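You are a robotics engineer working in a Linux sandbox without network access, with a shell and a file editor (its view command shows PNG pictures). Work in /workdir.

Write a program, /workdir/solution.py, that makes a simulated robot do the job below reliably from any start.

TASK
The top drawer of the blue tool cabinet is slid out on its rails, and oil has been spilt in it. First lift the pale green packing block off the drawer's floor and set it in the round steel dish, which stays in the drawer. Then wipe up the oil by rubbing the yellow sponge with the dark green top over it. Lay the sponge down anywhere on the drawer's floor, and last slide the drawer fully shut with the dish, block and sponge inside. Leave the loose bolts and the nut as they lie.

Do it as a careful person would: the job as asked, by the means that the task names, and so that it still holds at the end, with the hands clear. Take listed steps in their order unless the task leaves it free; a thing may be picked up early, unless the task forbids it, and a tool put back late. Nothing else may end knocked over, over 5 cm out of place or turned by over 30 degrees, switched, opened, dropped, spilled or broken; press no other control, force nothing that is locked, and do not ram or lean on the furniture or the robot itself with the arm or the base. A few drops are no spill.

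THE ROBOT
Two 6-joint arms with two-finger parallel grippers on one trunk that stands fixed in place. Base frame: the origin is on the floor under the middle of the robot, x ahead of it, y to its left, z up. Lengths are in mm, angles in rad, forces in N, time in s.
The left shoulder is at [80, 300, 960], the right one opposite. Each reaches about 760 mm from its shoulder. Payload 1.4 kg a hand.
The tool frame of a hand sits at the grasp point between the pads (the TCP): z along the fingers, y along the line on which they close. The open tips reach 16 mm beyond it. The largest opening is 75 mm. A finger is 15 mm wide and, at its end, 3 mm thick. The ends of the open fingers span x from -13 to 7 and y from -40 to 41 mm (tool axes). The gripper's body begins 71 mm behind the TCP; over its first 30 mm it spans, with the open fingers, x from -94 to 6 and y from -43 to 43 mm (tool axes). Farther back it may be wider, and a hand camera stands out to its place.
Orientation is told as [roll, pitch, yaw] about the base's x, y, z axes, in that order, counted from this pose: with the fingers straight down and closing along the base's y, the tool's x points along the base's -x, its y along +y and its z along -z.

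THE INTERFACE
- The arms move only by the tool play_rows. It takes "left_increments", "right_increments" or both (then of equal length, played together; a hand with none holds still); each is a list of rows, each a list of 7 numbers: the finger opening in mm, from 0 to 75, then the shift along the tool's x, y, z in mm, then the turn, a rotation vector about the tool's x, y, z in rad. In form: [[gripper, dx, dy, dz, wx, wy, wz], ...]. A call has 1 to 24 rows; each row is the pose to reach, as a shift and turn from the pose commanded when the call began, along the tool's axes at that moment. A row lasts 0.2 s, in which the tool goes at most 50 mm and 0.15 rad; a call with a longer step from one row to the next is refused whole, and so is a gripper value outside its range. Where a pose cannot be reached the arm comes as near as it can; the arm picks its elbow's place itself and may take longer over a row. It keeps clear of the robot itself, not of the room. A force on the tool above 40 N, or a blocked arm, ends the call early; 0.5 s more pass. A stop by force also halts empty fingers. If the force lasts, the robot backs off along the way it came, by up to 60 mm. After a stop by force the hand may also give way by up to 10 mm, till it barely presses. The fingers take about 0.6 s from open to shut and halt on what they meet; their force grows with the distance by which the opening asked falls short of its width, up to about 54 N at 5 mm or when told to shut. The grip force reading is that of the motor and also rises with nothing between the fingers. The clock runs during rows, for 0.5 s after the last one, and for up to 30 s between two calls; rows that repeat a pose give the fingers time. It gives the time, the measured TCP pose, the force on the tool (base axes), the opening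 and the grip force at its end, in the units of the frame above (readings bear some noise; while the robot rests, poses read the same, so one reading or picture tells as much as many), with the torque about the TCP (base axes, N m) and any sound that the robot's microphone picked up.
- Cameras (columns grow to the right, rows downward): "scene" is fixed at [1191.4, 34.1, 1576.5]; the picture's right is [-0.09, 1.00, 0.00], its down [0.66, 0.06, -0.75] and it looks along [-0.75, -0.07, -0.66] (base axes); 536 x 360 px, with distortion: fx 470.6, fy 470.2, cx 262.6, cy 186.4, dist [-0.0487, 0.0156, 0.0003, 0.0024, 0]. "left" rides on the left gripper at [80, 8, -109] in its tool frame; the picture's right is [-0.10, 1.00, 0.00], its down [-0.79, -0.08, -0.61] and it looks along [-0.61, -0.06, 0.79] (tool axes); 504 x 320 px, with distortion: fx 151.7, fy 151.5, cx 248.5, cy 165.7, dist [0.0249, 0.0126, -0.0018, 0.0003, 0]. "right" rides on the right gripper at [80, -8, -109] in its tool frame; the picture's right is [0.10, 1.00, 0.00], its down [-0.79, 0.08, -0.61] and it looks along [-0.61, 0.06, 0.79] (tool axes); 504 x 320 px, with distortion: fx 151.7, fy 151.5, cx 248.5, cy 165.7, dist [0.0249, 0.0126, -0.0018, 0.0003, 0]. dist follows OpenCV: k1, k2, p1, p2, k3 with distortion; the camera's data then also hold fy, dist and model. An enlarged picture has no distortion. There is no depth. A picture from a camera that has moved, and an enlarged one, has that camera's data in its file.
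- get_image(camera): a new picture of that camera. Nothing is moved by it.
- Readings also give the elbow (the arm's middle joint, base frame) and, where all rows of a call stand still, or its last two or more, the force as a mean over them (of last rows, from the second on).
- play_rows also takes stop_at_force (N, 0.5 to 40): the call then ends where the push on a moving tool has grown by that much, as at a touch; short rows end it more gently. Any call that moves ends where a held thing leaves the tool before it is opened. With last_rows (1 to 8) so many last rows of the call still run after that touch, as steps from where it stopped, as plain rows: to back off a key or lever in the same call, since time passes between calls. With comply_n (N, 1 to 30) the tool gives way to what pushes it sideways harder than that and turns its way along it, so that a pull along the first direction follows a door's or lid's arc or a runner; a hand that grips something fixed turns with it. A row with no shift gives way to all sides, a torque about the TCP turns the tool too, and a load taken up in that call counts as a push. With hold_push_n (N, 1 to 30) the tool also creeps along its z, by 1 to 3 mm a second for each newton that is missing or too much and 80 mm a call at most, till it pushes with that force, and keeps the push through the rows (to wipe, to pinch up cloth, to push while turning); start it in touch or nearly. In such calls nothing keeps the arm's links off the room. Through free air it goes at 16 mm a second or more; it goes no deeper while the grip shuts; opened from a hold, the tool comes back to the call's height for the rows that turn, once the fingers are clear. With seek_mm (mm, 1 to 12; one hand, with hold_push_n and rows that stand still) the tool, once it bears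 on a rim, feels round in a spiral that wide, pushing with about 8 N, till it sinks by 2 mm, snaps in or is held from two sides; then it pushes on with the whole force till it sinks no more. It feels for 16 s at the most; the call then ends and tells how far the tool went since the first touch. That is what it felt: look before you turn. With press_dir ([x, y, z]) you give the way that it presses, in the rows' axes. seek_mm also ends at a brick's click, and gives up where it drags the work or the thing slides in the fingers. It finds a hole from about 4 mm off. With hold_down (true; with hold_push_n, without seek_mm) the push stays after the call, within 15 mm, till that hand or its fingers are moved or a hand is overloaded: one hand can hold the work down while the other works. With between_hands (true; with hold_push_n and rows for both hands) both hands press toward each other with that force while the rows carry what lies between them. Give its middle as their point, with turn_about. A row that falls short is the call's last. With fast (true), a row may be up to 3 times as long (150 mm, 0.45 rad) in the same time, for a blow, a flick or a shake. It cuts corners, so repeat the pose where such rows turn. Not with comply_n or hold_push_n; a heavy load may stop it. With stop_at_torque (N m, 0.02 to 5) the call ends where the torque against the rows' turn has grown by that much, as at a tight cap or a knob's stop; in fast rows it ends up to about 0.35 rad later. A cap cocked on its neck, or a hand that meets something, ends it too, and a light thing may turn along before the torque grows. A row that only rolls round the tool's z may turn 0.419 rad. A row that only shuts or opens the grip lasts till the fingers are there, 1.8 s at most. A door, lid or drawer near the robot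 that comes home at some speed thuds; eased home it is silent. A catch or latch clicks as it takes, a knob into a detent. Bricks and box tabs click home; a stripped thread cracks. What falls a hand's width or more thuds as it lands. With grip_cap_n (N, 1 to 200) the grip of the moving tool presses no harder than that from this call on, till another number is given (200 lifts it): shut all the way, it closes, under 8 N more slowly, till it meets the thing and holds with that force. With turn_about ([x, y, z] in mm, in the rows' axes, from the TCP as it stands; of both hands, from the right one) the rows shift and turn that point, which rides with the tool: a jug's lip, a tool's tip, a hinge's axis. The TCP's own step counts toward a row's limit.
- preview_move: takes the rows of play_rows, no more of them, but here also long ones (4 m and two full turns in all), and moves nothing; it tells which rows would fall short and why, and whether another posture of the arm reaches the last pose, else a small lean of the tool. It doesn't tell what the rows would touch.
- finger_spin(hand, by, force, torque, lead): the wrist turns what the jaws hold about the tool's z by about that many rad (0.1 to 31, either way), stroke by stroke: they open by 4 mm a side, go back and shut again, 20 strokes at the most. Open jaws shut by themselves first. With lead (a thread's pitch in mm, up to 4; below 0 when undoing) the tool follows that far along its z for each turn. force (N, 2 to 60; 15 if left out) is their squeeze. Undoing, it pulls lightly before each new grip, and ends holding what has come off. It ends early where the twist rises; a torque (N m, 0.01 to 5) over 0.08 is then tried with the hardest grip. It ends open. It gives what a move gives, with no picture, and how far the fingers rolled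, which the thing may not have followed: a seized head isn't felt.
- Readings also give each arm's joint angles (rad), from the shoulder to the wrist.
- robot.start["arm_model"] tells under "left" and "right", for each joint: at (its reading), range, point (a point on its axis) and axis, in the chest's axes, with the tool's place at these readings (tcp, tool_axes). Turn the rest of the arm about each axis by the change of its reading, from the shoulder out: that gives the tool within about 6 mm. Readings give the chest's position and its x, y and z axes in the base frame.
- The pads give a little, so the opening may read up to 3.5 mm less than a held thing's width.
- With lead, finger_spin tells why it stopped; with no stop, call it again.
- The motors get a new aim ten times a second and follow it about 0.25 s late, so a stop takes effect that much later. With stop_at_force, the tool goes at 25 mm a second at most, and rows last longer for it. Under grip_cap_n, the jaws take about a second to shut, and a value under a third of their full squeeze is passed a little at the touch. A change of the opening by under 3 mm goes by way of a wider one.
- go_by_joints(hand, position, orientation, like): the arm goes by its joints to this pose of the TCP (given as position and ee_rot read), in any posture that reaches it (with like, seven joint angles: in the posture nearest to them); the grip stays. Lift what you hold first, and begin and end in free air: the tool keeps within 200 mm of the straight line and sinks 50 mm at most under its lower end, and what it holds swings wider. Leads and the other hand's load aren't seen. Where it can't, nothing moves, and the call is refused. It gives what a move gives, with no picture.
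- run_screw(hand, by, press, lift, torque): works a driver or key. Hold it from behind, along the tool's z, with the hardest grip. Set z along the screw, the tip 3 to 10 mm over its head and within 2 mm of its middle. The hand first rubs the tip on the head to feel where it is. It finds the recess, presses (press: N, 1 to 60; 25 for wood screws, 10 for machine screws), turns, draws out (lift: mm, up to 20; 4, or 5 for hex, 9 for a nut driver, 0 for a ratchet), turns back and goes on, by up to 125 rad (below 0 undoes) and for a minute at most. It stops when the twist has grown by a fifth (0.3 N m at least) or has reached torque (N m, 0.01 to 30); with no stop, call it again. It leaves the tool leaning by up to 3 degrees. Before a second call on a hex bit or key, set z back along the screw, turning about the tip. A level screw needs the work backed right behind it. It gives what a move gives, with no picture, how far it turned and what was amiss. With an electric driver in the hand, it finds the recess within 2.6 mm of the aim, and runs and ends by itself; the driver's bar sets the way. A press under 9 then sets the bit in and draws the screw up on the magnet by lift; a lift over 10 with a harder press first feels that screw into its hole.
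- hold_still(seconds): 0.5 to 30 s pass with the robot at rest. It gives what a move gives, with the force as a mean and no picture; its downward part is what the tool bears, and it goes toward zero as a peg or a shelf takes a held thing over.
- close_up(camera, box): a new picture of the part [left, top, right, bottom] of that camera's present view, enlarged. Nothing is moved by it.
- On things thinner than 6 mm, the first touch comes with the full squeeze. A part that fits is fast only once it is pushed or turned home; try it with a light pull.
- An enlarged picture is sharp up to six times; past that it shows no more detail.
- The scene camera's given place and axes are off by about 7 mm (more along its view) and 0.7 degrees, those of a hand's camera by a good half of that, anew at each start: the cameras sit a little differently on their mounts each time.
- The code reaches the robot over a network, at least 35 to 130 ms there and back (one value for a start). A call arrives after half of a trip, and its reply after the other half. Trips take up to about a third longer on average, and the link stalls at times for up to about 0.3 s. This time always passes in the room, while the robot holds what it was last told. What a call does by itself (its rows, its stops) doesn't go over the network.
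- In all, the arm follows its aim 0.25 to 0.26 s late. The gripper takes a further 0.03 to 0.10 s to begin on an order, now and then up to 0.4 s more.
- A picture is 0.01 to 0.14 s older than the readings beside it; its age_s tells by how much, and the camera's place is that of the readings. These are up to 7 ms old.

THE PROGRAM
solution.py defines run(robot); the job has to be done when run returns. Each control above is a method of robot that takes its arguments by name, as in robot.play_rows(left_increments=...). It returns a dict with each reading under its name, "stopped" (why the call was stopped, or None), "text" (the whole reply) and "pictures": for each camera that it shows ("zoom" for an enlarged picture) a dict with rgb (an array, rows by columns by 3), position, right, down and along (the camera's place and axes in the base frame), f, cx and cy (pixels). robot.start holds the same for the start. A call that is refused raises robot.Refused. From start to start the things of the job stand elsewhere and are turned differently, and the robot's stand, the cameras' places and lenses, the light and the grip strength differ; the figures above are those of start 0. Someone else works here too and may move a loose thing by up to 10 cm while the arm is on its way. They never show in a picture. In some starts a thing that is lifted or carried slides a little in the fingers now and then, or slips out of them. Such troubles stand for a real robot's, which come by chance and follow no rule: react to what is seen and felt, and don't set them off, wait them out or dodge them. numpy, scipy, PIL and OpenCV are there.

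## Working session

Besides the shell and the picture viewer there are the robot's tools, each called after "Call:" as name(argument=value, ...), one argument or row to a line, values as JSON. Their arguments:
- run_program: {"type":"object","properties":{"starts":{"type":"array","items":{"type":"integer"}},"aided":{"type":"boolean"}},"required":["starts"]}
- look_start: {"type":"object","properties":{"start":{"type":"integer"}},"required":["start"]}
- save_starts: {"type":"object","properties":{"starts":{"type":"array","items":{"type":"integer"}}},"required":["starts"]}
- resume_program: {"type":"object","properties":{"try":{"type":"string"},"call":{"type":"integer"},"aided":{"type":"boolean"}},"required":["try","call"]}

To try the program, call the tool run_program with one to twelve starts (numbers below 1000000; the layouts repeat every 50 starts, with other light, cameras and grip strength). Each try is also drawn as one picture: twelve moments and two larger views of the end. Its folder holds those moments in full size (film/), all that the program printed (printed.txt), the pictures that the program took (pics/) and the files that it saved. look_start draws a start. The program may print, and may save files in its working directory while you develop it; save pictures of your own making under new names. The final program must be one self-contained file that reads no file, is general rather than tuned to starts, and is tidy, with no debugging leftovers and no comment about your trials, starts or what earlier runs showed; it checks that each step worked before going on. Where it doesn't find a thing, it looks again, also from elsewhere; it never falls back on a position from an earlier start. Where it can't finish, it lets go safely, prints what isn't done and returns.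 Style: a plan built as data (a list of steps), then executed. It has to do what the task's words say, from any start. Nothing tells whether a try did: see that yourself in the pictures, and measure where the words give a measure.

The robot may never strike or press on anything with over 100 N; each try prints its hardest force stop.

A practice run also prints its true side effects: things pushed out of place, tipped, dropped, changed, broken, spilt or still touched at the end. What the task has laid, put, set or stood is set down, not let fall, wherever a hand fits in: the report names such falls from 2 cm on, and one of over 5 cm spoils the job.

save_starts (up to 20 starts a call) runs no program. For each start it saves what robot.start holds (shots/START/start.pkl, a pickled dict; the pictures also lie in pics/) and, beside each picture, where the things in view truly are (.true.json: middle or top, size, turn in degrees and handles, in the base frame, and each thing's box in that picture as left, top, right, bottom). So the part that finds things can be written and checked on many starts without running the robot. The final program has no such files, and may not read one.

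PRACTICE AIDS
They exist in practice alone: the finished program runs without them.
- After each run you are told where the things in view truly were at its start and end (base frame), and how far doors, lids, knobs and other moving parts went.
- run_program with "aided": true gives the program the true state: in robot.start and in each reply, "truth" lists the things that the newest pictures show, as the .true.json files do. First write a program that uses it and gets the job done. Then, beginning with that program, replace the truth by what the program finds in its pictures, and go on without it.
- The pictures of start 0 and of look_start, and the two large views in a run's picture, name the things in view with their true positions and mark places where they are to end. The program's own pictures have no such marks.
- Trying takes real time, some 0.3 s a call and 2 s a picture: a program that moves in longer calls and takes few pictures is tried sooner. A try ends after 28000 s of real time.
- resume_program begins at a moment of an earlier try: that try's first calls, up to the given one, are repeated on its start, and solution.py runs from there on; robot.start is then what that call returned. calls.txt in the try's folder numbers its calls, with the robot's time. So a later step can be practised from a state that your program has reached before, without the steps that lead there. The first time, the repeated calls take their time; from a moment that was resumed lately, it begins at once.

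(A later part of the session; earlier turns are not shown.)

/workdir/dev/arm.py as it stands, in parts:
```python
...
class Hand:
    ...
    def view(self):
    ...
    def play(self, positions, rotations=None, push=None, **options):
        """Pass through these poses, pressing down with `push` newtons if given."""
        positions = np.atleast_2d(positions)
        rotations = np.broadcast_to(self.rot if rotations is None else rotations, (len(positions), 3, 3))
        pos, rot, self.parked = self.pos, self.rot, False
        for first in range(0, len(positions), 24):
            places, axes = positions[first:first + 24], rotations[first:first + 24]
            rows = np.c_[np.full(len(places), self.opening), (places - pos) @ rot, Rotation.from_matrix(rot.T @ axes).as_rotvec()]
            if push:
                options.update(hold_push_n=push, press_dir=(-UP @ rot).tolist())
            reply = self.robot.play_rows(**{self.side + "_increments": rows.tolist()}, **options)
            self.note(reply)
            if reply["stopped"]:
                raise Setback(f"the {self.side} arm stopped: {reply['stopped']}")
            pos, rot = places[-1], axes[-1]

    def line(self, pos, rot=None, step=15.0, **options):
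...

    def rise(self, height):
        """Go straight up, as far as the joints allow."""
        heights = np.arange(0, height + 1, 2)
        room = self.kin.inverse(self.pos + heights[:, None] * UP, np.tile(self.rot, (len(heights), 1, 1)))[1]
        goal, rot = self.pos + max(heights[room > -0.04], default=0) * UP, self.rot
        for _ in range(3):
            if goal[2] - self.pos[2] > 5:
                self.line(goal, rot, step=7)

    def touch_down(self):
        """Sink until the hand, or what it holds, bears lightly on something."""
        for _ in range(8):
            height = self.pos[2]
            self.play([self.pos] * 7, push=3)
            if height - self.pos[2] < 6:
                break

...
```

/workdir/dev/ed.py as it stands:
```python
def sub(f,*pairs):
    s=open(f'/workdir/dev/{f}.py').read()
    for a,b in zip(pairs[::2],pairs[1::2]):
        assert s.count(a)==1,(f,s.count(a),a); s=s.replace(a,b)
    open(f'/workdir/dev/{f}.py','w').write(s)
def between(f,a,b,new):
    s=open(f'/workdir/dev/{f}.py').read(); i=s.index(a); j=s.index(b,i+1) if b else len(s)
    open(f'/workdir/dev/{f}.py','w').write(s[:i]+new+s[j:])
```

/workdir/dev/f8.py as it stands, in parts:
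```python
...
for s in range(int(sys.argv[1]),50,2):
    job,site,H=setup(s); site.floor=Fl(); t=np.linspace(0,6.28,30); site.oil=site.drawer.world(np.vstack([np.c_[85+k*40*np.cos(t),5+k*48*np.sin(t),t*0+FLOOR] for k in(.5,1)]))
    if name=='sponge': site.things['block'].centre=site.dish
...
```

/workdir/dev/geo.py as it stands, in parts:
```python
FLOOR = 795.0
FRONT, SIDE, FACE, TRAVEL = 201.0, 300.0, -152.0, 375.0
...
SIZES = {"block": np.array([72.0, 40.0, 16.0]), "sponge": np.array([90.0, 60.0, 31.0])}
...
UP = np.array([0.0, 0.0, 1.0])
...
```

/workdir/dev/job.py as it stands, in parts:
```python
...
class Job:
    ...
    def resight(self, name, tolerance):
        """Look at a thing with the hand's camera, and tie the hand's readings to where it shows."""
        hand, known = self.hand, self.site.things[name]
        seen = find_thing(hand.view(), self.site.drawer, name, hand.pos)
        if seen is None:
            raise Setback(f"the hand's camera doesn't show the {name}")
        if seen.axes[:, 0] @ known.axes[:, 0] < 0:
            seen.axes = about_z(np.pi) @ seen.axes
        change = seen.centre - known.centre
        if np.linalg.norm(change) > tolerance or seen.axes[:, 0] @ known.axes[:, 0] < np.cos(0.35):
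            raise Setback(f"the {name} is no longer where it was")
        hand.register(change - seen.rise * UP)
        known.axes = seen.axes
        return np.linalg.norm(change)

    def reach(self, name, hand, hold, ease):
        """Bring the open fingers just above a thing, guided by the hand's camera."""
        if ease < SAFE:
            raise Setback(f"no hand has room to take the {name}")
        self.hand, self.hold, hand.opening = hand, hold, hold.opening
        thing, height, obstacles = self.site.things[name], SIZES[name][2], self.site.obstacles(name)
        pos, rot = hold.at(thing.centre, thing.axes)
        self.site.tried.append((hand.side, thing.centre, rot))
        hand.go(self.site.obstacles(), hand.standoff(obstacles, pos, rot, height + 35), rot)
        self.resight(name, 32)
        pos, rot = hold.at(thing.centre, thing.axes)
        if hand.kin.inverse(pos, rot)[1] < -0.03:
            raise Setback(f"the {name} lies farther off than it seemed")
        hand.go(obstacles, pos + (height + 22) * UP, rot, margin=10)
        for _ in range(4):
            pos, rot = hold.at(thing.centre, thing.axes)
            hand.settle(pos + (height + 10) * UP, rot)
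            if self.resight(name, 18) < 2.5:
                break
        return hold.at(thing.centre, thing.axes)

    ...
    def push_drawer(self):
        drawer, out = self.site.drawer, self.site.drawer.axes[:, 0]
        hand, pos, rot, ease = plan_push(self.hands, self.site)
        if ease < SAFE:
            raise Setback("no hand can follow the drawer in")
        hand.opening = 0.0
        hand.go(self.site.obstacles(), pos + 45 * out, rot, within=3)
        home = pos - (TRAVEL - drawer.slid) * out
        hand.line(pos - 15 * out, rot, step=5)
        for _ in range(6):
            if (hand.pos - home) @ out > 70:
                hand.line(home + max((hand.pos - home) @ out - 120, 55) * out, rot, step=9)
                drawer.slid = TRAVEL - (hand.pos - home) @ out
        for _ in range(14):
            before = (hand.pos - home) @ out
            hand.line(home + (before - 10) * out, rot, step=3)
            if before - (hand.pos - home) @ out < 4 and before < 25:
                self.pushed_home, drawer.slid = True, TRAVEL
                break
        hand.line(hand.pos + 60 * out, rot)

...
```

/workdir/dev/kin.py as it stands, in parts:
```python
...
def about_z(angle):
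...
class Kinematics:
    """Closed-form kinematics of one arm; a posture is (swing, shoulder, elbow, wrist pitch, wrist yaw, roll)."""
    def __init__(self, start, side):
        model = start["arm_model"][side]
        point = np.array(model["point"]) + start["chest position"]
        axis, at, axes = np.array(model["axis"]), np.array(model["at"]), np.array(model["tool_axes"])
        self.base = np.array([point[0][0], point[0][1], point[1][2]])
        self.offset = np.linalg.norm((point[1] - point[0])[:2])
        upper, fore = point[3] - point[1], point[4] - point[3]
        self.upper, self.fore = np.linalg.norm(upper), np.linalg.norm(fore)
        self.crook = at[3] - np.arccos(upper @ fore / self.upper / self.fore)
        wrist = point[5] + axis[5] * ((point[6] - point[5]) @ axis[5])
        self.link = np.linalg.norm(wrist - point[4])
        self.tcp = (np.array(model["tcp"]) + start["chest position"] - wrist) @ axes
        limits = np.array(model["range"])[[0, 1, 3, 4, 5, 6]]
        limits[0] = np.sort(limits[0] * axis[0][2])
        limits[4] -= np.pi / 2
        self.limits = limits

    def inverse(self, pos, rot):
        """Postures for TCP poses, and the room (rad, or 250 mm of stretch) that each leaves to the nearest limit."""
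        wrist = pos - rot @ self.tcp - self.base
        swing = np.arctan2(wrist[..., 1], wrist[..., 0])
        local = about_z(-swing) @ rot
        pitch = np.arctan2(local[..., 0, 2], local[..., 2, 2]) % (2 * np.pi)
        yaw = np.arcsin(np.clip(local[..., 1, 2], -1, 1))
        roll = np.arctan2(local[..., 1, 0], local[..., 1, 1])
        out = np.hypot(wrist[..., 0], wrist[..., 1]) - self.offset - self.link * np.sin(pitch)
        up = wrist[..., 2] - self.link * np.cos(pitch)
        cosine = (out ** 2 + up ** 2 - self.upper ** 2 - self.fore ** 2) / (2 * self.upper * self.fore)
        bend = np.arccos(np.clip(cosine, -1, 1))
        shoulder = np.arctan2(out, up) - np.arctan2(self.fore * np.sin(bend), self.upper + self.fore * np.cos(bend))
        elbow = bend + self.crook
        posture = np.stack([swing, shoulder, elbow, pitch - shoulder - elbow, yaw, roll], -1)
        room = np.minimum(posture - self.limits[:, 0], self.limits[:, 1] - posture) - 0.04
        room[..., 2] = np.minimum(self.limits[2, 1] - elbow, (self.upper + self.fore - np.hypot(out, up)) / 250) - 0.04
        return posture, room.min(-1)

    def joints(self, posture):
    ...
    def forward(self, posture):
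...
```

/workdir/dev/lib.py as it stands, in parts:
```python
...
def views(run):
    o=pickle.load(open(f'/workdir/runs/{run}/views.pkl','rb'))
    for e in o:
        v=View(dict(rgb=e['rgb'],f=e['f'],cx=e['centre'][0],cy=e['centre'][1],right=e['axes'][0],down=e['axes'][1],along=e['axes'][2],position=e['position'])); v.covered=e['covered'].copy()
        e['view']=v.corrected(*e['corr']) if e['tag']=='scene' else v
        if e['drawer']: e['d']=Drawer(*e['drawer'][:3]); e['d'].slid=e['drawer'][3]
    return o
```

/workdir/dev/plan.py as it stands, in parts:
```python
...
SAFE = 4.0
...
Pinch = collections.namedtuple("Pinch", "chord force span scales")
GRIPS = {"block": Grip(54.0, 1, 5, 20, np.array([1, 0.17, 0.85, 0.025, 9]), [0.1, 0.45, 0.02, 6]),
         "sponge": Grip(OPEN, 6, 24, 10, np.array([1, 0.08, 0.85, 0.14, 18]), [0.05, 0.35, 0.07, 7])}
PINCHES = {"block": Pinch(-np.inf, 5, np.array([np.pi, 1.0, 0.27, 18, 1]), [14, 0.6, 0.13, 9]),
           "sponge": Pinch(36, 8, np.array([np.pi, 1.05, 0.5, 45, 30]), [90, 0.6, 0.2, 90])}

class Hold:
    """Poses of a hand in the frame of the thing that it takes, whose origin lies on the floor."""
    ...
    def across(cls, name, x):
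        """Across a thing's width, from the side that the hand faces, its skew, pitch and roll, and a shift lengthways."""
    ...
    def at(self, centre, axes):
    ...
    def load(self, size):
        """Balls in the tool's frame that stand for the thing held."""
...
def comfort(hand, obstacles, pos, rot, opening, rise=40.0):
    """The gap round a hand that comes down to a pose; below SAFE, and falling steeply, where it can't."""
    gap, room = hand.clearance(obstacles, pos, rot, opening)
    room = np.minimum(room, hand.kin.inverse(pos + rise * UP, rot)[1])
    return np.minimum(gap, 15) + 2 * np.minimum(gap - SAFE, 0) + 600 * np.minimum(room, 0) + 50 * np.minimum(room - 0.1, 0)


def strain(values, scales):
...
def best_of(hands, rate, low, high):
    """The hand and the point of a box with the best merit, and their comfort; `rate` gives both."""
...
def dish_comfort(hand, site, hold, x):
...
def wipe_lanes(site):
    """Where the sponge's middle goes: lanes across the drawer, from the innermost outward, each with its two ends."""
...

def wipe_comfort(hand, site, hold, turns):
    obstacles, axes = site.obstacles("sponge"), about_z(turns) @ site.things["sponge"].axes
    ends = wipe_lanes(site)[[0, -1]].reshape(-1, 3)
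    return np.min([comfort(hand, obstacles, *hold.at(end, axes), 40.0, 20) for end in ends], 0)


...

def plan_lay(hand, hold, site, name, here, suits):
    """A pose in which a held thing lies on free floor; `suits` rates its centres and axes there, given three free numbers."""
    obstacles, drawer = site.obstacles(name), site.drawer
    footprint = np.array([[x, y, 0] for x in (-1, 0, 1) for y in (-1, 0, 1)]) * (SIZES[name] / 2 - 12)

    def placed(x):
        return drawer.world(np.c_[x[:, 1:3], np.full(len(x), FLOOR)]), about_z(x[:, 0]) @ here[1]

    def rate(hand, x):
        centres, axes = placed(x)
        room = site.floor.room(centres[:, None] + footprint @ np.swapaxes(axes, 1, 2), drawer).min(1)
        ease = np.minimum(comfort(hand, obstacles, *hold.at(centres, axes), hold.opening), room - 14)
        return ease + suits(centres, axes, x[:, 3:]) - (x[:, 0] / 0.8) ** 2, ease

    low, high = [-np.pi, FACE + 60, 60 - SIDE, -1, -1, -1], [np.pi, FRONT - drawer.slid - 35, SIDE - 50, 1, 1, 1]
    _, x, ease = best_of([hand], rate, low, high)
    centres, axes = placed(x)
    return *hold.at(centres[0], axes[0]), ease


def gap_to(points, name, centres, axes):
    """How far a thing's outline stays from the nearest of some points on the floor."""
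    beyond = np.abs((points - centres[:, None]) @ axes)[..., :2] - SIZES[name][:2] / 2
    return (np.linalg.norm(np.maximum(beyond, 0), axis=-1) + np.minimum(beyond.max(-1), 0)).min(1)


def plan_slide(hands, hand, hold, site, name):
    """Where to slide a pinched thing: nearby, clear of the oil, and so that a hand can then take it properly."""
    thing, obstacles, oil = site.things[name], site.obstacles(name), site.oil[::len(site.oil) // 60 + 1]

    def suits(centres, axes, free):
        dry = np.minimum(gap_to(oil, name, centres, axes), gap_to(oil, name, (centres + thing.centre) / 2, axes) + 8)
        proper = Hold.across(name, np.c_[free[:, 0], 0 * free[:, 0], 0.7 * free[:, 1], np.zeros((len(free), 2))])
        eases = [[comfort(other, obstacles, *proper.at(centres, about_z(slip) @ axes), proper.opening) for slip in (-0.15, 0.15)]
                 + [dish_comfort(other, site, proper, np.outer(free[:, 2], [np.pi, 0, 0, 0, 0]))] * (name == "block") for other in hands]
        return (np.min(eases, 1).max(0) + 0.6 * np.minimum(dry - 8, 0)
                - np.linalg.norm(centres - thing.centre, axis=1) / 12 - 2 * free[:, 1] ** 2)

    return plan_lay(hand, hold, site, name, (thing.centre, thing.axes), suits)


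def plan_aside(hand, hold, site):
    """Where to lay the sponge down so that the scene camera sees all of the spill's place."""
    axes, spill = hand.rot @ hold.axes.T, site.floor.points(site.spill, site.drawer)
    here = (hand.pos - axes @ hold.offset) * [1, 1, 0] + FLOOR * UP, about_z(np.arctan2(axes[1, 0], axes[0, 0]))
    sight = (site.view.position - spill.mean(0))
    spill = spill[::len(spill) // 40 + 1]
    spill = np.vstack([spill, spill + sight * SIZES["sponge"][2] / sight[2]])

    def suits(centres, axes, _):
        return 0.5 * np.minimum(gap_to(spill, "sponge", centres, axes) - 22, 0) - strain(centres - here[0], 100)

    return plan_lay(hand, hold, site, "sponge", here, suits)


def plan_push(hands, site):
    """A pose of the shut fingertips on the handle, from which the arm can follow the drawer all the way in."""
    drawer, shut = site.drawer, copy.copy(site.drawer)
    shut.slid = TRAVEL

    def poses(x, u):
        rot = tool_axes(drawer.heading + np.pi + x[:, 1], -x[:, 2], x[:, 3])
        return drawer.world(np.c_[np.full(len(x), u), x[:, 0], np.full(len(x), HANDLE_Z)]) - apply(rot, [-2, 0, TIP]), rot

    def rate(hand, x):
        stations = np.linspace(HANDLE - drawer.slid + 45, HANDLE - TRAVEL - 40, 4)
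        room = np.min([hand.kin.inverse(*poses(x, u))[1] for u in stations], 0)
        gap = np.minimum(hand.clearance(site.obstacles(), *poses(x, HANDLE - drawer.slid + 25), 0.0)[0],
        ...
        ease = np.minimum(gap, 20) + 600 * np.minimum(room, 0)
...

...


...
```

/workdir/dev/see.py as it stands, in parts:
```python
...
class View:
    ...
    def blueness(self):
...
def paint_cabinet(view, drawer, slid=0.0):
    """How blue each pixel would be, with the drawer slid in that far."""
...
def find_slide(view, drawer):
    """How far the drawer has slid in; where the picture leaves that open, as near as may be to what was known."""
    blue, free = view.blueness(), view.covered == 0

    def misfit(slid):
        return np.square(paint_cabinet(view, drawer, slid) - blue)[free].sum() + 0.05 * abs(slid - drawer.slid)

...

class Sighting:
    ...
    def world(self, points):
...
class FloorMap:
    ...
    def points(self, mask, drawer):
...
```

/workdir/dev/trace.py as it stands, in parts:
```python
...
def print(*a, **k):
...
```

```bash
cd /workdir/dev; cat > r1.py <<'E'
from lib import *
import glob,re
rows=[]
for f in sorted(glob.glob('/workdir/runs/0[1-9][0-9]_*/log.txt')):
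    run=f.split('/')[-2]
    if run[:3]<'017' or run[:3] in('019','020'): continue
    L=open(f).read().split('\n'); V=pickle.load(open(f.replace('log.txt','views.pkl'),'rb')); S=load(int(run.split('start')[1])%50); last={}
    for i,l in enumerate(L):
        if ' register' in l and ' find ' in L[i-1]:
            side=l.split()[2]; ch,tot=[np.array(eval(a)) for a in re.findall(r'\[[^\]]*,[^\]]*\]',l)]; e=V[int(L[i-2].split()[2])]
            pos=e['pos']+tot-ch; q=Kinematics(S,side).inverse(pos,e['rot'])[0]; o=np.array([np.cos(q[0]),np.sin(q[0]),0]); r=np.hypot(pos[0]-80,abs(pos[1]-(300 if side=='left' else -300)))
            last[(side,L[i-1].split()[2],int(r/60))]=(run,side[0],r,tot@o,tot@np.cross(UP,o),tot[2],q[2])
    rows+=list(last.values())
for r in rows: print(r[0],r[1],*[f'{x:5.0f}' for x in r[2:6]],f'{r[6]:.2f}')
A=np.array([r[2:6] for r in rows]); print([ (np.polyfit(A[:,0]-500,A[:,k],1).round(3),A[:,k].std().round(1)) for k in(1,2,3)])
E
python r1.py | awk '{printf "%s%s",$0,(NR%2?"   |   ":"\n")}'
```

```text
017_start15 l   508     4   -14     2 0.54   |   017_start15 l   448     0   -18     4 0.70
017_start15 r   542    -1    -2     2 0.56   |   017_start15 r   534    -2    -2     0 0.56
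018_start12 l   472     4    -4    -8 0.66   |   018_start12 l   484     3    -5    -7 0.62
018_start12 r   504     1    -3    -1 0.48   |   018_start12 r   637    11     8     0 0.83
018_start12 l   553     8     7     6 0.26   |   018_start17 l   431     8    -6    22 1.20
018_start17 l   415     6    -5    21 1.31   |   018_start17 r   619    19    -0    -5 0.31
018_start24 l   488    -5     2    -0 1.59   |   018_start24 r   429     5    15    -3 1.02
018_start24 r   517    13    11    -2 0.43   |   018_start24 r   564     7    15     5 0.60
018_start4 l   548     0     3     0 0.60   |   021_start0 l   475    26     1     4 1.09
021_start0 l   499    26    -3     8 1.02   |   021_start0 r   560    18   -23    -6 0.90
021_start0 l   596    23    -3    16 0.84   |   021_start12 l   476     3    -8    -1 1.03
021_start12 r   515    -9     2     1 0.76   |   021_start17 l   457    -9    -1     8 1.09
021_start17 l   414    -6    -0     5 1.08   |   021_start17 r   609     7     3     1 1.00
021_start17 l   574    -6     8     4 1.12   |   021_start24 l   493    -6     7    -4 1.05
021_start24 r   514     1    17     3 1.03   |   021_start24 r   585     1    15     8 0.77
021_start39 l   564     7    15     6 0.67   |   021_start39 l   536     7    12     6 0.91
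021_start39 r   539    17     8    23 0.69   |   021_start8 l   435    -4     4    -1 1.10
021_start8 r   610    -0     5     5 0.68   |   021_start8 l   556    -2     4    -3 1.18
[(array([0.041, 4.083]), np.float64(9.2)), (array([0.042, 0.97 ]), np.float64(9.0)), (array([-0.014,  3.559]), np.float64(7.4))]   |   
```

```bash
cd /workdir/dev; cat > p4.py <<'E'
from ed import *
sub('kin','''        room[..., 2] = np.minimum(self.limits[2, 1] - elbow, (self.upper + self.fore - np.hypot(out, up)) / 250) - 0.04
        return posture, room.min(-1)
''','''        room[..., 2] = np.minimum(self.limits[2, 1] - elbow - 0.04, (self.reach - np.hypot(out, up) - 4) / 200)
        return posture, room.min(-1)

    def within_reach(self, pos, rot):
        """Positions drawn in just so far that the elbow stays bent: on a straight arm the force reading runs wild."""
        posture = self.inverse(pos, rot)[0]
        joints = self.joints(posture)
        stretch = pos - self.forward(posture)[0] + joints[..., 2, :] - joints[..., 0, :]
        return pos - stretch * np.maximum(1 - self.reach / np.linalg.norm(stretch, axis=-1, keepdims=True), 0)
''','(rad, or 250 mm of stretch)','(rad, or 200 mm of stretch)',
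'''        self.crook =''','''        self.reach = self.upper + self.fore - 12
        self.crook =''')
sub('arm','''        pos, rot, self.parked = self.pos, self.rot, False
''','''        positions = self.kin.within_reach(positions, rotations)
        pos, rot, self.parked = self.pos, self.rot, False
''')
between('arm','    def rise','    def touch_down','''    def rise(self, height):
        goal, rot = self.pos + height * UP, self.rot
        for _ in range(3):
            if goal[2] - self.pos[2] > 5:
                self.line(goal, rot, step=7)

''')
sub('see','''    blue, free = view.blueness(), view.covered == 0

    def misfit''','''    blue, free = view.blueness(), (view.covered == 0) & (paint_cabinet(view, drawer, TRAVEL) == 0)

    def misfit''')
sub('plan','+ 50 * np.minimum(room - 0.1, 0)','+ 60 * np.minimum(room - 0.1, 0)',
'Pinch(36, 8, np.array([np.pi, 1.05, 0.5, 45, 30]), [90, 0.6, 0.2, 90])','Pinch(40, 5, np.array([np.pi, 1.05, 0.4, 38, 26]), [30, 0.6, 0.13, 16])',
'''def wipe_comfort(hand, site, hold, turns):
    obstacles, axes = site.obstacles("sponge"), about_z(turns) @ site.things["sponge"].axes
    ends = wipe_lanes(site)[[0, -1]].reshape(-1, 3)
''','''def wipe_comfort(hand, site, hold, turns, lanes=(0, -1)):
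    obstacles, axes = site.obstacles("sponge"), about_z(turns) @ site.things["sponge"].axes
    ends = wipe_lanes(site)[list(lanes)].reshape(-1, 3)
''')
between('plan','def plan_lay','def gap_to','''def floor_comfort(hand, hold, site, name, centres, axes):
    """The comfort of a hand that holds a thing on the floor, and the free floor round the thing."""
    footprint = np.array([[x, y, 0] for x in (-1, 0, 1) for y in (-1, 0, 1)]) * (SIZES[name] / 2 - 12)
    room = site.floor.room(centres[:, None] + footprint @ np.swapaxes(axes, 1, 2), site.drawer).min(1)
    return comfort(hand, site.obstacles(name), *hold.at(centres, axes), hold.opening), room - 14


def plan_lay(hand, hold, site, name, axes, suits):
    """A pose in which a held thing lies on free floor; `suits` rates its centres and turns, given three free numbers."""
    drawer = site.drawer

    def placed(x):
        return drawer.world(np.c_[x[:, 1:3], np.full(len(x), FLOOR)]), about_z(x[:, 0]) @ axes

    def rate(hand, x):
        centres, turned = placed(x)
        ease = np.minimum(*floor_comfort(hand, hold, site, name, centres, turned))
        return ease + 3 * np.minimum(ease - SAFE - 2, 0) + suits(centres, x[:, 0], x[:, 3:]) - (x[:, 0] / 0.7) ** 2, ease

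    low, high = [-1.9, FACE + 60, 60 - SIDE, -1, -1, -1], [1.9, FRONT - drawer.slid - 35, SIDE - 50, 1, 1, 1]
    _, x, ease = best_of([hand], rate, low, high)
    centres, turned = placed(x)
    return *hold.at(centres[0], turned[0]), ease


''')
between('plan','def plan_slide','def plan_push','''def plan_slide(hands, hand, hold, site, name):
    """Where to slide a pinched thing: nearby, past the oil, and so that a hand can then take it and work with it."""
    thing, obstacles, oil = site.things[name], site.obstacles(name), site.oil[::len(site.oil) // 60 + 1]
    dry = min(gap_to(oil, name, thing.centre[None], thing.axes[None])[0], 8)

    def usable(other, centres, axes, free):
        proper = Hold.across(name, np.c_[free[:, 0], 0 * free[:, 0], GRIPS[name].span[2] * free[:, 1], np.zeros((len(free), 2))])
        work = (dish_comfort(other, site, proper, np.outer(free[:, 2], [np.pi, 0, 0, 0, 0])) if name == "block"
                else wipe_comfort(other, site, proper, np.pi * free[:, 2], [0]))
        picks = [comfort(other, obstacles, *proper.at(centres, about_z(slip) @ axes), proper.opening) for slip in (-0.15, 0.15)]
        return np.minimum(*picks) + 0.5 * np.minimum(work - 12, 0)

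    def suits(centres, turns, free):
        way = [(thing.centre + share * (centres - thing.centre), about_z(share * turns) @ thing.axes) for share in (0.33, 0.67, 1)]
        eases = [floor_comfort(hand, hold, site, name, *pose) for pose in way[:2]]
        hindrance = sum(np.minimum(ease - SAFE, 0) + 0.3 * np.minimum(room, 0) for ease, room in eases)
        wet = np.minimum(np.min([gap_to(oil, name, *pose) - gap for pose, gap in zip(way, (dry, dry, 8))], 0), 0)
        return (np.max([usable(other, *way[-1], free) for other in hands], 0) + hindrance + (1.0 if name == "block" else 0.3) * wet
                - np.linalg.norm(centres - thing.centre, axis=1) / 15 - 3 * free[:, 1] ** 2)

    return plan_lay(hand, hold, site, name, thing.axes, suits)


def plan_aside(hand, hold, site):
    """Where to lay the sponge down so that the scene camera sees all of the spill's place."""
    held, spill = hand.rot @ hold.axes.T, site.floor.points(site.spill, site.drawer)
    here, axes = (hand.pos - held @ hold.offset) * [1, 1, 0] + FLOOR * UP, about_z(np.arctan2(held[1, 0], held[0, 0]))
    sight = site.view.position - spill.mean(0)
    spill = spill[::len(spill) // 40 + 1]
    spill = np.vstack([spill, spill + sight * SIZES["sponge"][2] / sight[2]])

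    def suits(centres, turns, _):
        return 0.5 * np.minimum(gap_to(spill, "sponge", centres, about_z(turns) @ axes) - 22, 0) - strain(centres - here, 100)

    return plan_lay(hand, hold, site, "sponge", axes, suits)


''')
sub('job','''        for _ in range(6):
            if (hand.pos - home) @ out > 70:
                hand.line(home + max((hand.pos - home) @ out - 120, 55) * out, rot, step=9)
''','''        for _ in range(14):
            if (hand.pos - home) @ out > 50:
                hand.line(home + max((hand.pos - home) @ out - 40, 35) * out, rot, step=8)
''','''        if hand.kin.inverse(pos, rot)[1] < -0.03:''','''        if hand.kin.inverse(pos, rot)[1] < -0.02:''')
E
python p4.py; sed -i 's/site,H=setup(s); site.floor=Fl();/site,H=setup(s); site.floor=Fl();/' f8.py; export OMP_NUM_THREADS=1 OPENBLAS_NUM_THREADS=1; (python f8.py 0 sponge > a.txt & python f8.py 1 sponge > b.txt; wait); sort -n a.txt b.txt
```

```text
 0 [ 58 141]  55 r e-143 sk  5 t 46 r -8 | pinch r e 15 sk 48 t 45 r  1 -> [ 5 38]  90 e 15 5s | l e 11 sk  1 t 42 r  3
 1 [159 200]  33 r e-68 sk  4 t 39 r -1 | pinch r e 12 sk 48 t 34 r-12 -> [116  26]  55 e 15 8s | l e 15 sk  0 t 39 r  1
 2 [ 69 229]  47 l e -4 sk  5 t 17 r -4 | pinch r e 15 sk  0 t  2 r -0 -> [105 205] -90 e 15 5s | l e 15 sk  0 t 23 r  3
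 3 [ 83 131] -77 r e 15 sk  2 t 33 r  6
 4 [ 71 117]  80 r e-139 sk  5 t 49 r  8 | pinch r e 15 sk 33 t 50 r 11 -> [-42 -11] -63 e  6 6s | l e-51 sk  2 t 49 r -8
 5 [ 80 186]  60 r e-163 sk  5 t 42 r  8 | pinch r e 15 sk 47 t 41 r  0 -> [ 6 54] -79 e 15 5s | l e  9 sk  0 t 44 r  5
 6 [111 228] -77 r e  5 sk  1 t 37 r  1 | pinch r e 15 sk  1 t 47 r -4 -> [ 94 175] -74 e 15 7s | r e 15 sk  1 t 34 r  7
 7 [105 165]  -5 r e-54 sk  1 t 38 r  4 | pinch r e 15 sk 50 t 44 r -0 -> [ 21 -30]  29 e 15 6s | l e 12 sk  1 t 36 r  7
 8 [132 222] -16 r e-56 sk  0 t 39 r  3 | pinch r e 15 sk 50 t 46 r  3 -> [14 29]  17 e 12 7s | r e  4 sk  0 t 42 r  1
 9 [167 201] -74 r e-70 sk  5 t 38 r -2 | pinch r e -2 sk 19 t 39 r  2 -> [139  76] -60 e  4 7s | l e-52 sk  5 t 38 r -8
10 [ 75 239]  47 r e-38 sk  5 t 47 r -4 | pinch r e 10 sk  3 t 14 r-14 -> [ 73 141] -66 e 15 5s | l e 15 sk  0 t 36 r  3
11 [123 177]  45 r e-185 sk  5 t 49 r -8 | pinch r e  9 sk 45 t 33 r -5 -> [105  35]  60 e  5 6s | l e  9 sk  3 t 44 r  7
12 [ 37 242] -63 r e  5 sk  3 t 48 r  1 | pinch r e 15 sk  3 t 14 r -8 -> [ 73 178] -63 e 15 8s | l e 15 sk  1 t 40 r  1
13 [ 59 184]  81 l e-126 sk  4 t 49 r  8 | pinch r e 15 sk 43 t 46 r  2 -> [ 5 42] -87 e 15 6s | l e 15 sk  0 t 39 r -0
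14 [131 129]  31 r e-56 sk  1 t 33 r -2 | pinch r e 15 sk 44 t 12 r -7 -> [91 -3]  58 e 15 7s | l e 11 sk  0 t 42 r  2
15 [ 74 139] -81 r e 14 sk  1 t 35 r  8
16 [ 74 203]  11 r e-60 sk  2 t 45 r -7 | pinch r e 10 sk 45 t 27 r-22 -> [14 -4]  24 e 15 6s | r e 14 sk  1 t 41 r  3
17 [ 52 210]  71 l e-229 sk  5 t 49 r  8 | pinch r e 15 sk 49 t 48 r  7 -> [ 9 70] -85 e 15 8s | l e 14 sk  0 t 42 r  5
18 [127 256]  62 r e-192 sk  5 t 30 r -8 | pinch r e  4 sk 36 t 50 r  1 -> [ 5 57] -77 e  5 6s | l e 15 sk  0 t 40 r  0
19 [117 216]  22 r e-61 sk  4 t 40 r -4 | pinch r e  5 sk 61 t 50 r  9 -> [ 9 31]  82 e 12 6s | l e 15 sk  0 t 38 r -0
20 [ 84 220]  57 l e-259 sk  4 t 39 r -8 | pinch r e 15 sk 49 t 48 r  7 -> [ 7 66] -85 e 15 7s | l e 14 sk  0 t 42 r  4
21 [ 37 125]  25 r e  1 sk  1 t 46 r -7 | pinch r e 15 sk  0 t 49 r-12 -> [ 27 112] -39 e 15 6s | r e 15 sk  0 t 39 r  2
22 [ 83 166]   4 r e-56 sk  1 t 38 r -1 | pinch r e 15 sk 46 t 44 r -9 -> [-3  2]  78 e 15 6s | l e 10 sk  0 t 43 r  3
23 [ 91 217]   4 r e-57 sk  1 t 45 r -2 | pinch r e  9 sk 49 t 32 r-22 -> [16 20]  23 e 15 6s | r e 11 sk  1 t 33 r -4
24 [ 84 135] -18 r e-57 sk  2 t 35 r  3 | pinch r e 15 sk 50 t 30 r -1 -> [ 8 44]   3 e 12 6s | r e 12 sk  1 t 34 r -3
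25 [128 114] -31 r e-56 sk  1 t 32 r  3 | pinch r e 15 sk 32 t 37 r -9 -> [ 18 -26]  29 e 15 6s | r e 12 sk  0 t 32 r -2
26 [ 34 225]  61 r e 10 sk  2 t 21 r  8
27 [ 48 242]  51 l e  0 sk  4 t 18 r -8 | pinch r e 15 sk  2 t  4 r -0 -> [ 55 233] -66 e 15 7s | l e 15 sk  1 t 33 r -2
28 [ 39 231] -80 r e -6 sk  5 t 47 r -8 | pinch r e 15 sk  0 t 14 r-14 -> [ 58 175] -58 e 15 6s | l e 10 sk  1 t 36 r  4
29 [ 96 266]  27 r e-37 sk  2 t 46 r -4 | pinch r e 15 sk 48 t  9 r -7 -> [ 58 220]  87 e 14 6s | r e -4 sk  2 t 46 r -8
30 [129 205]  66 r e-103 sk  5 t 30 r -8 | pinch r e  7 sk 10 t 33 r-14 -> [116  96]  73 e 15 7s | l e 12 sk  2 t 42 r  2
31 [116 249]   6 r e-59 sk  1 t 42 r -6 | pinch r e 15 sk 66 t 48 r  6 -> [-11 -19]  62 e 15 6s | l e 15 sk  1 t 40 r  1
32 [ 54 183] -54 r e  5 sk  0 t 38 r  8 | pinch r e 15 sk  4 t 47 r  2 -> [108 104] -87 e 15 7s | l e 13 sk  0 t 42 r  2
33 [118 162]   5 r e-53 sk  1 t 36 r -0 | pinch r e  9 sk 58 t 13 r-13 -> [ 34 -40]  41 e 15 7s | r e 15 sk  1 t 38 r  0
34 [ 55 221] -64 r e 10 sk  1 t 30 r  4
35 [139 140]  61 r e-39 sk  5 t 35 r  8 | pinch r e 15 sk  2 t  9 r  7 -> [ 72 144] -41 e 15 6s | r e 15 sk  0 t 39 r -0
36 [ 54 164]  77 r e-68 sk  5 t 49 r  8 | pinch r e 15 sk 46 t 37 r  0 -> [ 5 42] -76 e 15 6s | l e 14 sk  0 t 47 r -3
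37 [133 255]  55 r e-227 sk  5 t 17 r -8 | pinch r e  1 sk 38 t 51 r  1 -> [ 5 41] -85 e  4 6s | l e 15 sk  0 t 39 r  1
38 [115 216]  51 r e-160 sk  5 t 17 r -8 | pinch r e 15 sk 47 t 41 r  0 -> [ 5 41] -79 e 15 6s | l e  9 sk  1 t 43 r  4
39 [120 203]  12 r e-57 sk  2 t 37 r -4 | pinch r e  9 sk 60 t 49 r  9 -> [ 3 35]  84 e 15 6s | l e  9 sk  1 t 43 r  4
40 [129 230]   0 r e-56 sk  0 t 37 r -4 | pinch r e -2 sk 45 t 34 r-22 -> [18 39]  27 e 14 7s | r e 10 sk  1 t 34 r -5
41 [174 223]  72 r e-63 sk  2 t 37 r  8 | pinch r e  4 sk  7 t 39 r  2 -> [116 104]  88 e  4 9s | r e 13 sk  1 t 31 r  2
42 [ 62 184] -71 r e 11 sk  3 t 48 r  5
43 [132 255]  32 r e-110 sk  3 t 47 r  8 | pinch r e  4 sk 49 t 36 r-11 -> [65 32]  59 e 10 7s | l e 15 sk  0 t 39 r  2
44 [ 48 168]  22 r e-55 sk  5 t 49 r -8 | pinch r e  4 sk  7 t 52 r-12 -> [87 51]  67 e 10 7s | l e 15 sk  1 t 39 r  1
45 [ 47 150] -29 r e -7 sk  4 t 40 r  5 | pinch r e 13 sk  5 t 47 r  5 -> [103 102] -79 e 15 6s | l e 12 sk  1 t 42 r -3
46 [ 61 134]  43 r e-25 sk  5 t 49 r -8 | pinch r e 11 sk  5 t 23 r 15 -> [ 23 -19]  64 e 15 6s | l e 10 sk  0 t 43 r  2
47 [ 52 181] -55 r e  9 sk  2 t 43 r  7
48 [133 191] -80 r e-27 sk  2 t 41 r -3 | pinch r e -2 sk  0 t 54 r-11 -> [20 11] -32 e  4 6s | l e 15 sk  0 t 38 r  1
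49 [ 66 146] -61 r e 15 sk  0 t 35 r  6
```

```bash
cd /workdir/runs; for s in 17 24 0 8; do echo == $s; awk '/plan_sponge_hold/{f=1} /plan_push/{exit} f' 021_start$s/log.txt | grep -A1 "plan_\|grip_cap_n': \(8\|10\)}\| oil\|PRINT" | grep -v "^--\|view" | grep -v "play . [0-9]*   .* w 7[45]" | cut -c1-125; done; awk '/plan_wipe/{f=1} f' 021_start0/log.txt | sed -n 2,24p | cut -c1-100
```

```text
== 17
[112] plan_sponge_hold 3.7s left [24, 2, 27] tilt 49 roll 8 skew 5 75.0 ease -153.5
[112]  oil 1519 ([41, -44], [123, 56]) [[-80, -108, 34], [-65, 41, 12]]
[112] plan_pinch 2.5s right [35, 27, 27] tilt 47 roll 7 skew 49 75.0 ease 15.0
[112] plan_lay 3.4s [31, 5, 27] tilt 47 roll 7 ease 15.0
[156]    play r 6  {'grip_cap_n': 8} [67, 168, 26] err [-3, 1, 2] w 25.3 F [1, 1, 2] 
[164]    play r 34   [32, 14, 24] err [1, 9, -5] w 25.3 F [0, -1, 0] 
[178] plan_sponge_hold 2.9s left [11, 1, 26] tilt 41 roll 4 skew 0 75.0 ease 13.9
[200]    play l 6  {'grip_cap_n': 10} [2, 35, 28] err [-1, 1, 1] w 38.2 F [-4, 2, 2] 
[201]    play l 3   [3, 32, 31] err [2, -3, -17] w 38.1 F [-2, 1, -2] 
[204] plan_wipe 4 [53, 60, 26] [103, -70, 26] tilt 41 roll 4 ease 13.8
[205]    play l 6   [48, 63, 59] err [-6, 3, 18] w 33.6 F [-2, 1, 0] 
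[309] plan_lay 0.5s [10, -62, 26] tilt 41 roll 4 ease 15.0
[311]    play l 5   [9, -59, 52] err [0, 4, 13] w 33.6 F [1, 1, 0] 
[327]  oil 0 0 [[-79, -108, 34], [129, -54, 10], [-65, 41, 12]]
== 24
[109] plan_sponge_hold 4.5s right [-22, -1, 24] tilt 40 roll 3 skew 3 75.0 ease -58.2
[109]  oil 1454 ([43, -38], [133, 50]) [[-83, -105, 33], [175, -102, 12], [175, 41, 27], [-65, 41, 10], [172, 187, 21], [-67,
[109] plan_pinch 2.5s right [-35, 25, 26] tilt 31 roll -4 skew 48 75.0 ease 15.0
[109] plan_lay 4.9s [33, 3, 26] tilt 31 roll -4 ease 11.2
[142]    play r 6  {'grip_cap_n': 8} [106, 96, 25] err [-1, 1, 0] w 27.3 F [0, 0, 2] 
[148]    play r 24   [34, 7, 29] err [1, 4, 1] w 24.2 F [-7, -5, 1] 
[158] plan_sponge_hold 3.8s right [-8, 0, 25] tilt 34 roll -2 skew 0 75.0 ease 12.5
[184]    play r 6  {'grip_cap_n': 10} [6, 37, 27] err [-1, 2, 2] w 41.0 F [-6, -2, 0] 
[185]    play r 3   [10, 37, 35] err [4, -1, -12] w 38.2 F [-5, -2, -1] 
[187] plan_wipe 5 [59, 57, 25] [117, -61, 25] tilt 34 roll -2 ease -19.6
[187] PRINT Trying to wipe up the oil and lay the sponge down: the hand has no room over the oil
[189]    play r 7 push  [6, 38, 32] err [0, 1, -17] w 38.6 F [4, 3, 0] 
[205]  oil 1454 ([43, -38], [133, 50]) [[-83, -105, 33], [-67, 201, 27]]
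[205] plan_sponge_hold 2.9s right [-13, 0, 25] tilt 36 roll 3 skew 1 75.0 ease 11.7
[228]    play r 6  {'grip_cap_n': 10} [2, 43, 27] err [-3, 1, 3] w 39.8 F [-1, -1, 2] 
[230]    play r 3   [6, 42, 38] err [4, -1, -9] w 37.1 F [-6, -2, -1] 
[231] plan_wipe 5 [63, 52, 25] [121, -66, 25] tilt 36 roll 3 ease 10.8
[234]    play r 13   [63, 52, 37] err [-1, -1, -4] w 37.1 F [5, 3, -1] 
[361] plan_lay 0.9s [71, 132, 25] tilt 36 roll 3 ease 15.0
[366]    play r 17   [68, 132, 54] err [-3, 0, 15] w 37.1 F [-9, -2, 0] 
[382]  oil 0 0 [[-83, -105, 33], [169, -110, 21], [-68, 40, 10], [172, 130, 16], [172, 186, 22], [-68, 201, 27]]
== 0
[125] plan_sponge_hold 2.4s right [3, 2, 28] tilt 44 roll -8 skew 5 75.0 ease -44.4
[125]  oil 1366 ([43, -32], [127, 52]) [[-41, 191, 7]]
[125] plan_pinch 1.3s right [36, 25, 24] tilt 40 roll 1 skew 48 75.0 ease 15.0
[125] plan_lay 2.1s [23, -72, 24] tilt 40 roll 1 ease 14.9
[153]    play r 6  {'grip_cap_n': 8} [63, 98, 20] err [0, 1, -3] w 27.6 F [-3, -3, 0] 
[161]    play r 35   [35, -17, 29] err [12, 55, 6] w 27.6 F [3, -13, -1] 
[174] plan_sponge_hold 3.0s left [11, 0, 24] tilt 42 roll 2 skew 1 75.0 ease 10.9
[196]    play l 6  {'grip_cap_n': 10} [16, 18, 28] err [-1, 2, 2] w 37.3 F [3, -2, 2] 
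[198]    play l 3   [18, 13, 35] err [2, -5, -13] w 34.3 F [-4, 2, -2] 
[199] plan_wipe 4 [61, 56, 24] [113, -58, 24] tilt 42 roll 2 ease 10.9
[201]    play l 7   [59, 57, 52] err [-2, 1, 11] w 34.3 F [0, 1, 1] 
[304] plan_lay 0.7s [4, -93, 24] tilt 42 roll 2 ease 15.0
[307]    play l 9   [3, -85, 47] err [-2, 8, 9] w 34.3 F [5, -3, -1] 
[322]  oil 0 0 [[-40, 191, 6]]
== 8
[122] plan_sponge_hold 2.6s right [-8, -1, 26] tilt 40 roll 5 skew 1 75.0 ease -55.8
[122]  oil 2017 ([43, -50], [153, 52]) [[-78, -99, 31], [-64, 45, 11], [-64, 209, 28]]
[122] plan_pinch 1.5s right [32, -17, 26] tilt 49 roll -6 skew 49 75.0 ease 7.6
[122] plan_lay 2.3s [-15, -8, 26] tilt 49 roll -6 ease 8.6
[157]    play r 6  {'grip_cap_n': 8} [103, 248, 26] err [-2, 1, 3] w 21.8 F [-2, 0, 0] 
[171]    play r 58   [-13, -4, 35] err [2, 4, 5] w 18.7 F [-11, -7, 0] 
[183] plan_sponge_hold 2.7s left [12, 0, 23] tilt 40 roll -0 skew 1 75.0 ease 13.5
[203]    play l 6  {'grip_cap_n': 10} [17, 15, 22] err [-1, 1, -1] w 45.5 F [-2, 1, 1] 
[204]    play l 3   [18, 12, 26] err [1, -4, -16] w 42.6 F [0, 0, -1] 
[206] plan_wipe 6 [56, 56, 23] [134, -76, 23] tilt 40 roll -0 ease 13.1
[208]    play l 6   [55, 57, 51] err [-1, 1, 12] w 42.6 F [-13, 6, 0] 
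[375] plan_lay 0.8s [23, -101, 23] tilt 40 roll -0 ease 15.0
[378]    play l 6   [20, -97, 38] err [-3, 5, 2] w 42.6 F [2, -1, -3] 
[394]  oil 0 0 [[-80, -99, 31], [-64, 45, 11], [-63, 210, 28]]
[201]    play l 7   [59, 57, 52] err [-2, 1, 11] w 34.3 F [0, 1, 1] 
[203]    play l 3   [61, 58, 39] err [0, 2, -1] w 34.3 F [-8, 6, 0] 
[204]    play l 3   [60, 60, 31] err [0, 4, 5] w 34.5 F [3, -2, 3] 
[206]    play l 7 push  [60, 61, 29] err [0, 1, -3] w 34.5 F [6, -4, 3] 
[210]    play l 15   [62, -47, 31] err [2, 11, 2] w 34.5 F [4, -5, 1] 
[211]    play l 3   [64, -58, 34] err [1, -11, -18] w 34.3 F [1, 0, -2] 
[212]    play l 3   [62, -55, 41] err [0, -8, -10] w 34.3 F [-3, 2, -4] 
[213]    play l 2   [62, -48, 51] err [-1, -1, 0] w 34.3 F [1, -1, -2] 
[216]    play l 11   [76, 60, 59] err [-2, 4, 19] w 34.3 F [-11, 9, -1] 
[217]    play l 4   [78, 56, 43] err [0, 0, 3] w 34.3 F [2, -1, 0] 
[218]    play l 4   [78, 59, 32] err [0, 4, 6] w 34.5 F [6, -5, 3] 
[220]    play l 7 push  [78, 61, 28] err [-1, 2, -4] w 34.5 F [2, -1, 4] 
[224]    play l 15   [80, -44, 31] err [2, 14, 3] w 34.5 F [6, -7, 0] 
[225]    play l 3   [81, -58, 33] err [0, -13, -18] w 34.3 F [-3, 0, -2] 
[227]    play l 4   [80, -55, 39] err [0, -10, -12] w 34.3 F [1, -1, -2] 
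[228]    play l 3   [80, -43, 51] err [-1, 1, 0] w 34.3 F [3, -2, -2] 
[231]    play l 11   [94, 61, 61] err [-2, 5, 21] w 34.3 F [-13, 10, -1] 
[232]    play l 5   [95, 54, 36] err [0, -2, -4] w 34.3 F [-9, 9, 0] 
[233]    play l 2   [95, 58, 37] err [0, 3, 11] w 34.3 F [-1, 1, 2] 
[235]    play l 7 push  [95, 62, 30] err [0, 4, -7] w 34.5 F [5, -3, 4] 
[237]    play l 7 push  [95, 63, 28] err [0, 1, -2] w 34.5 F [3, -3, 5] 
[241]    play l 16   [99, -43, 31] err [4, 15, 3] w 34.5 F [7, -7, 1] 
[242]    play l 3   [100, -56, 33] err [0, -13, -18] w 34.5 F [2, -2, -3] 
```

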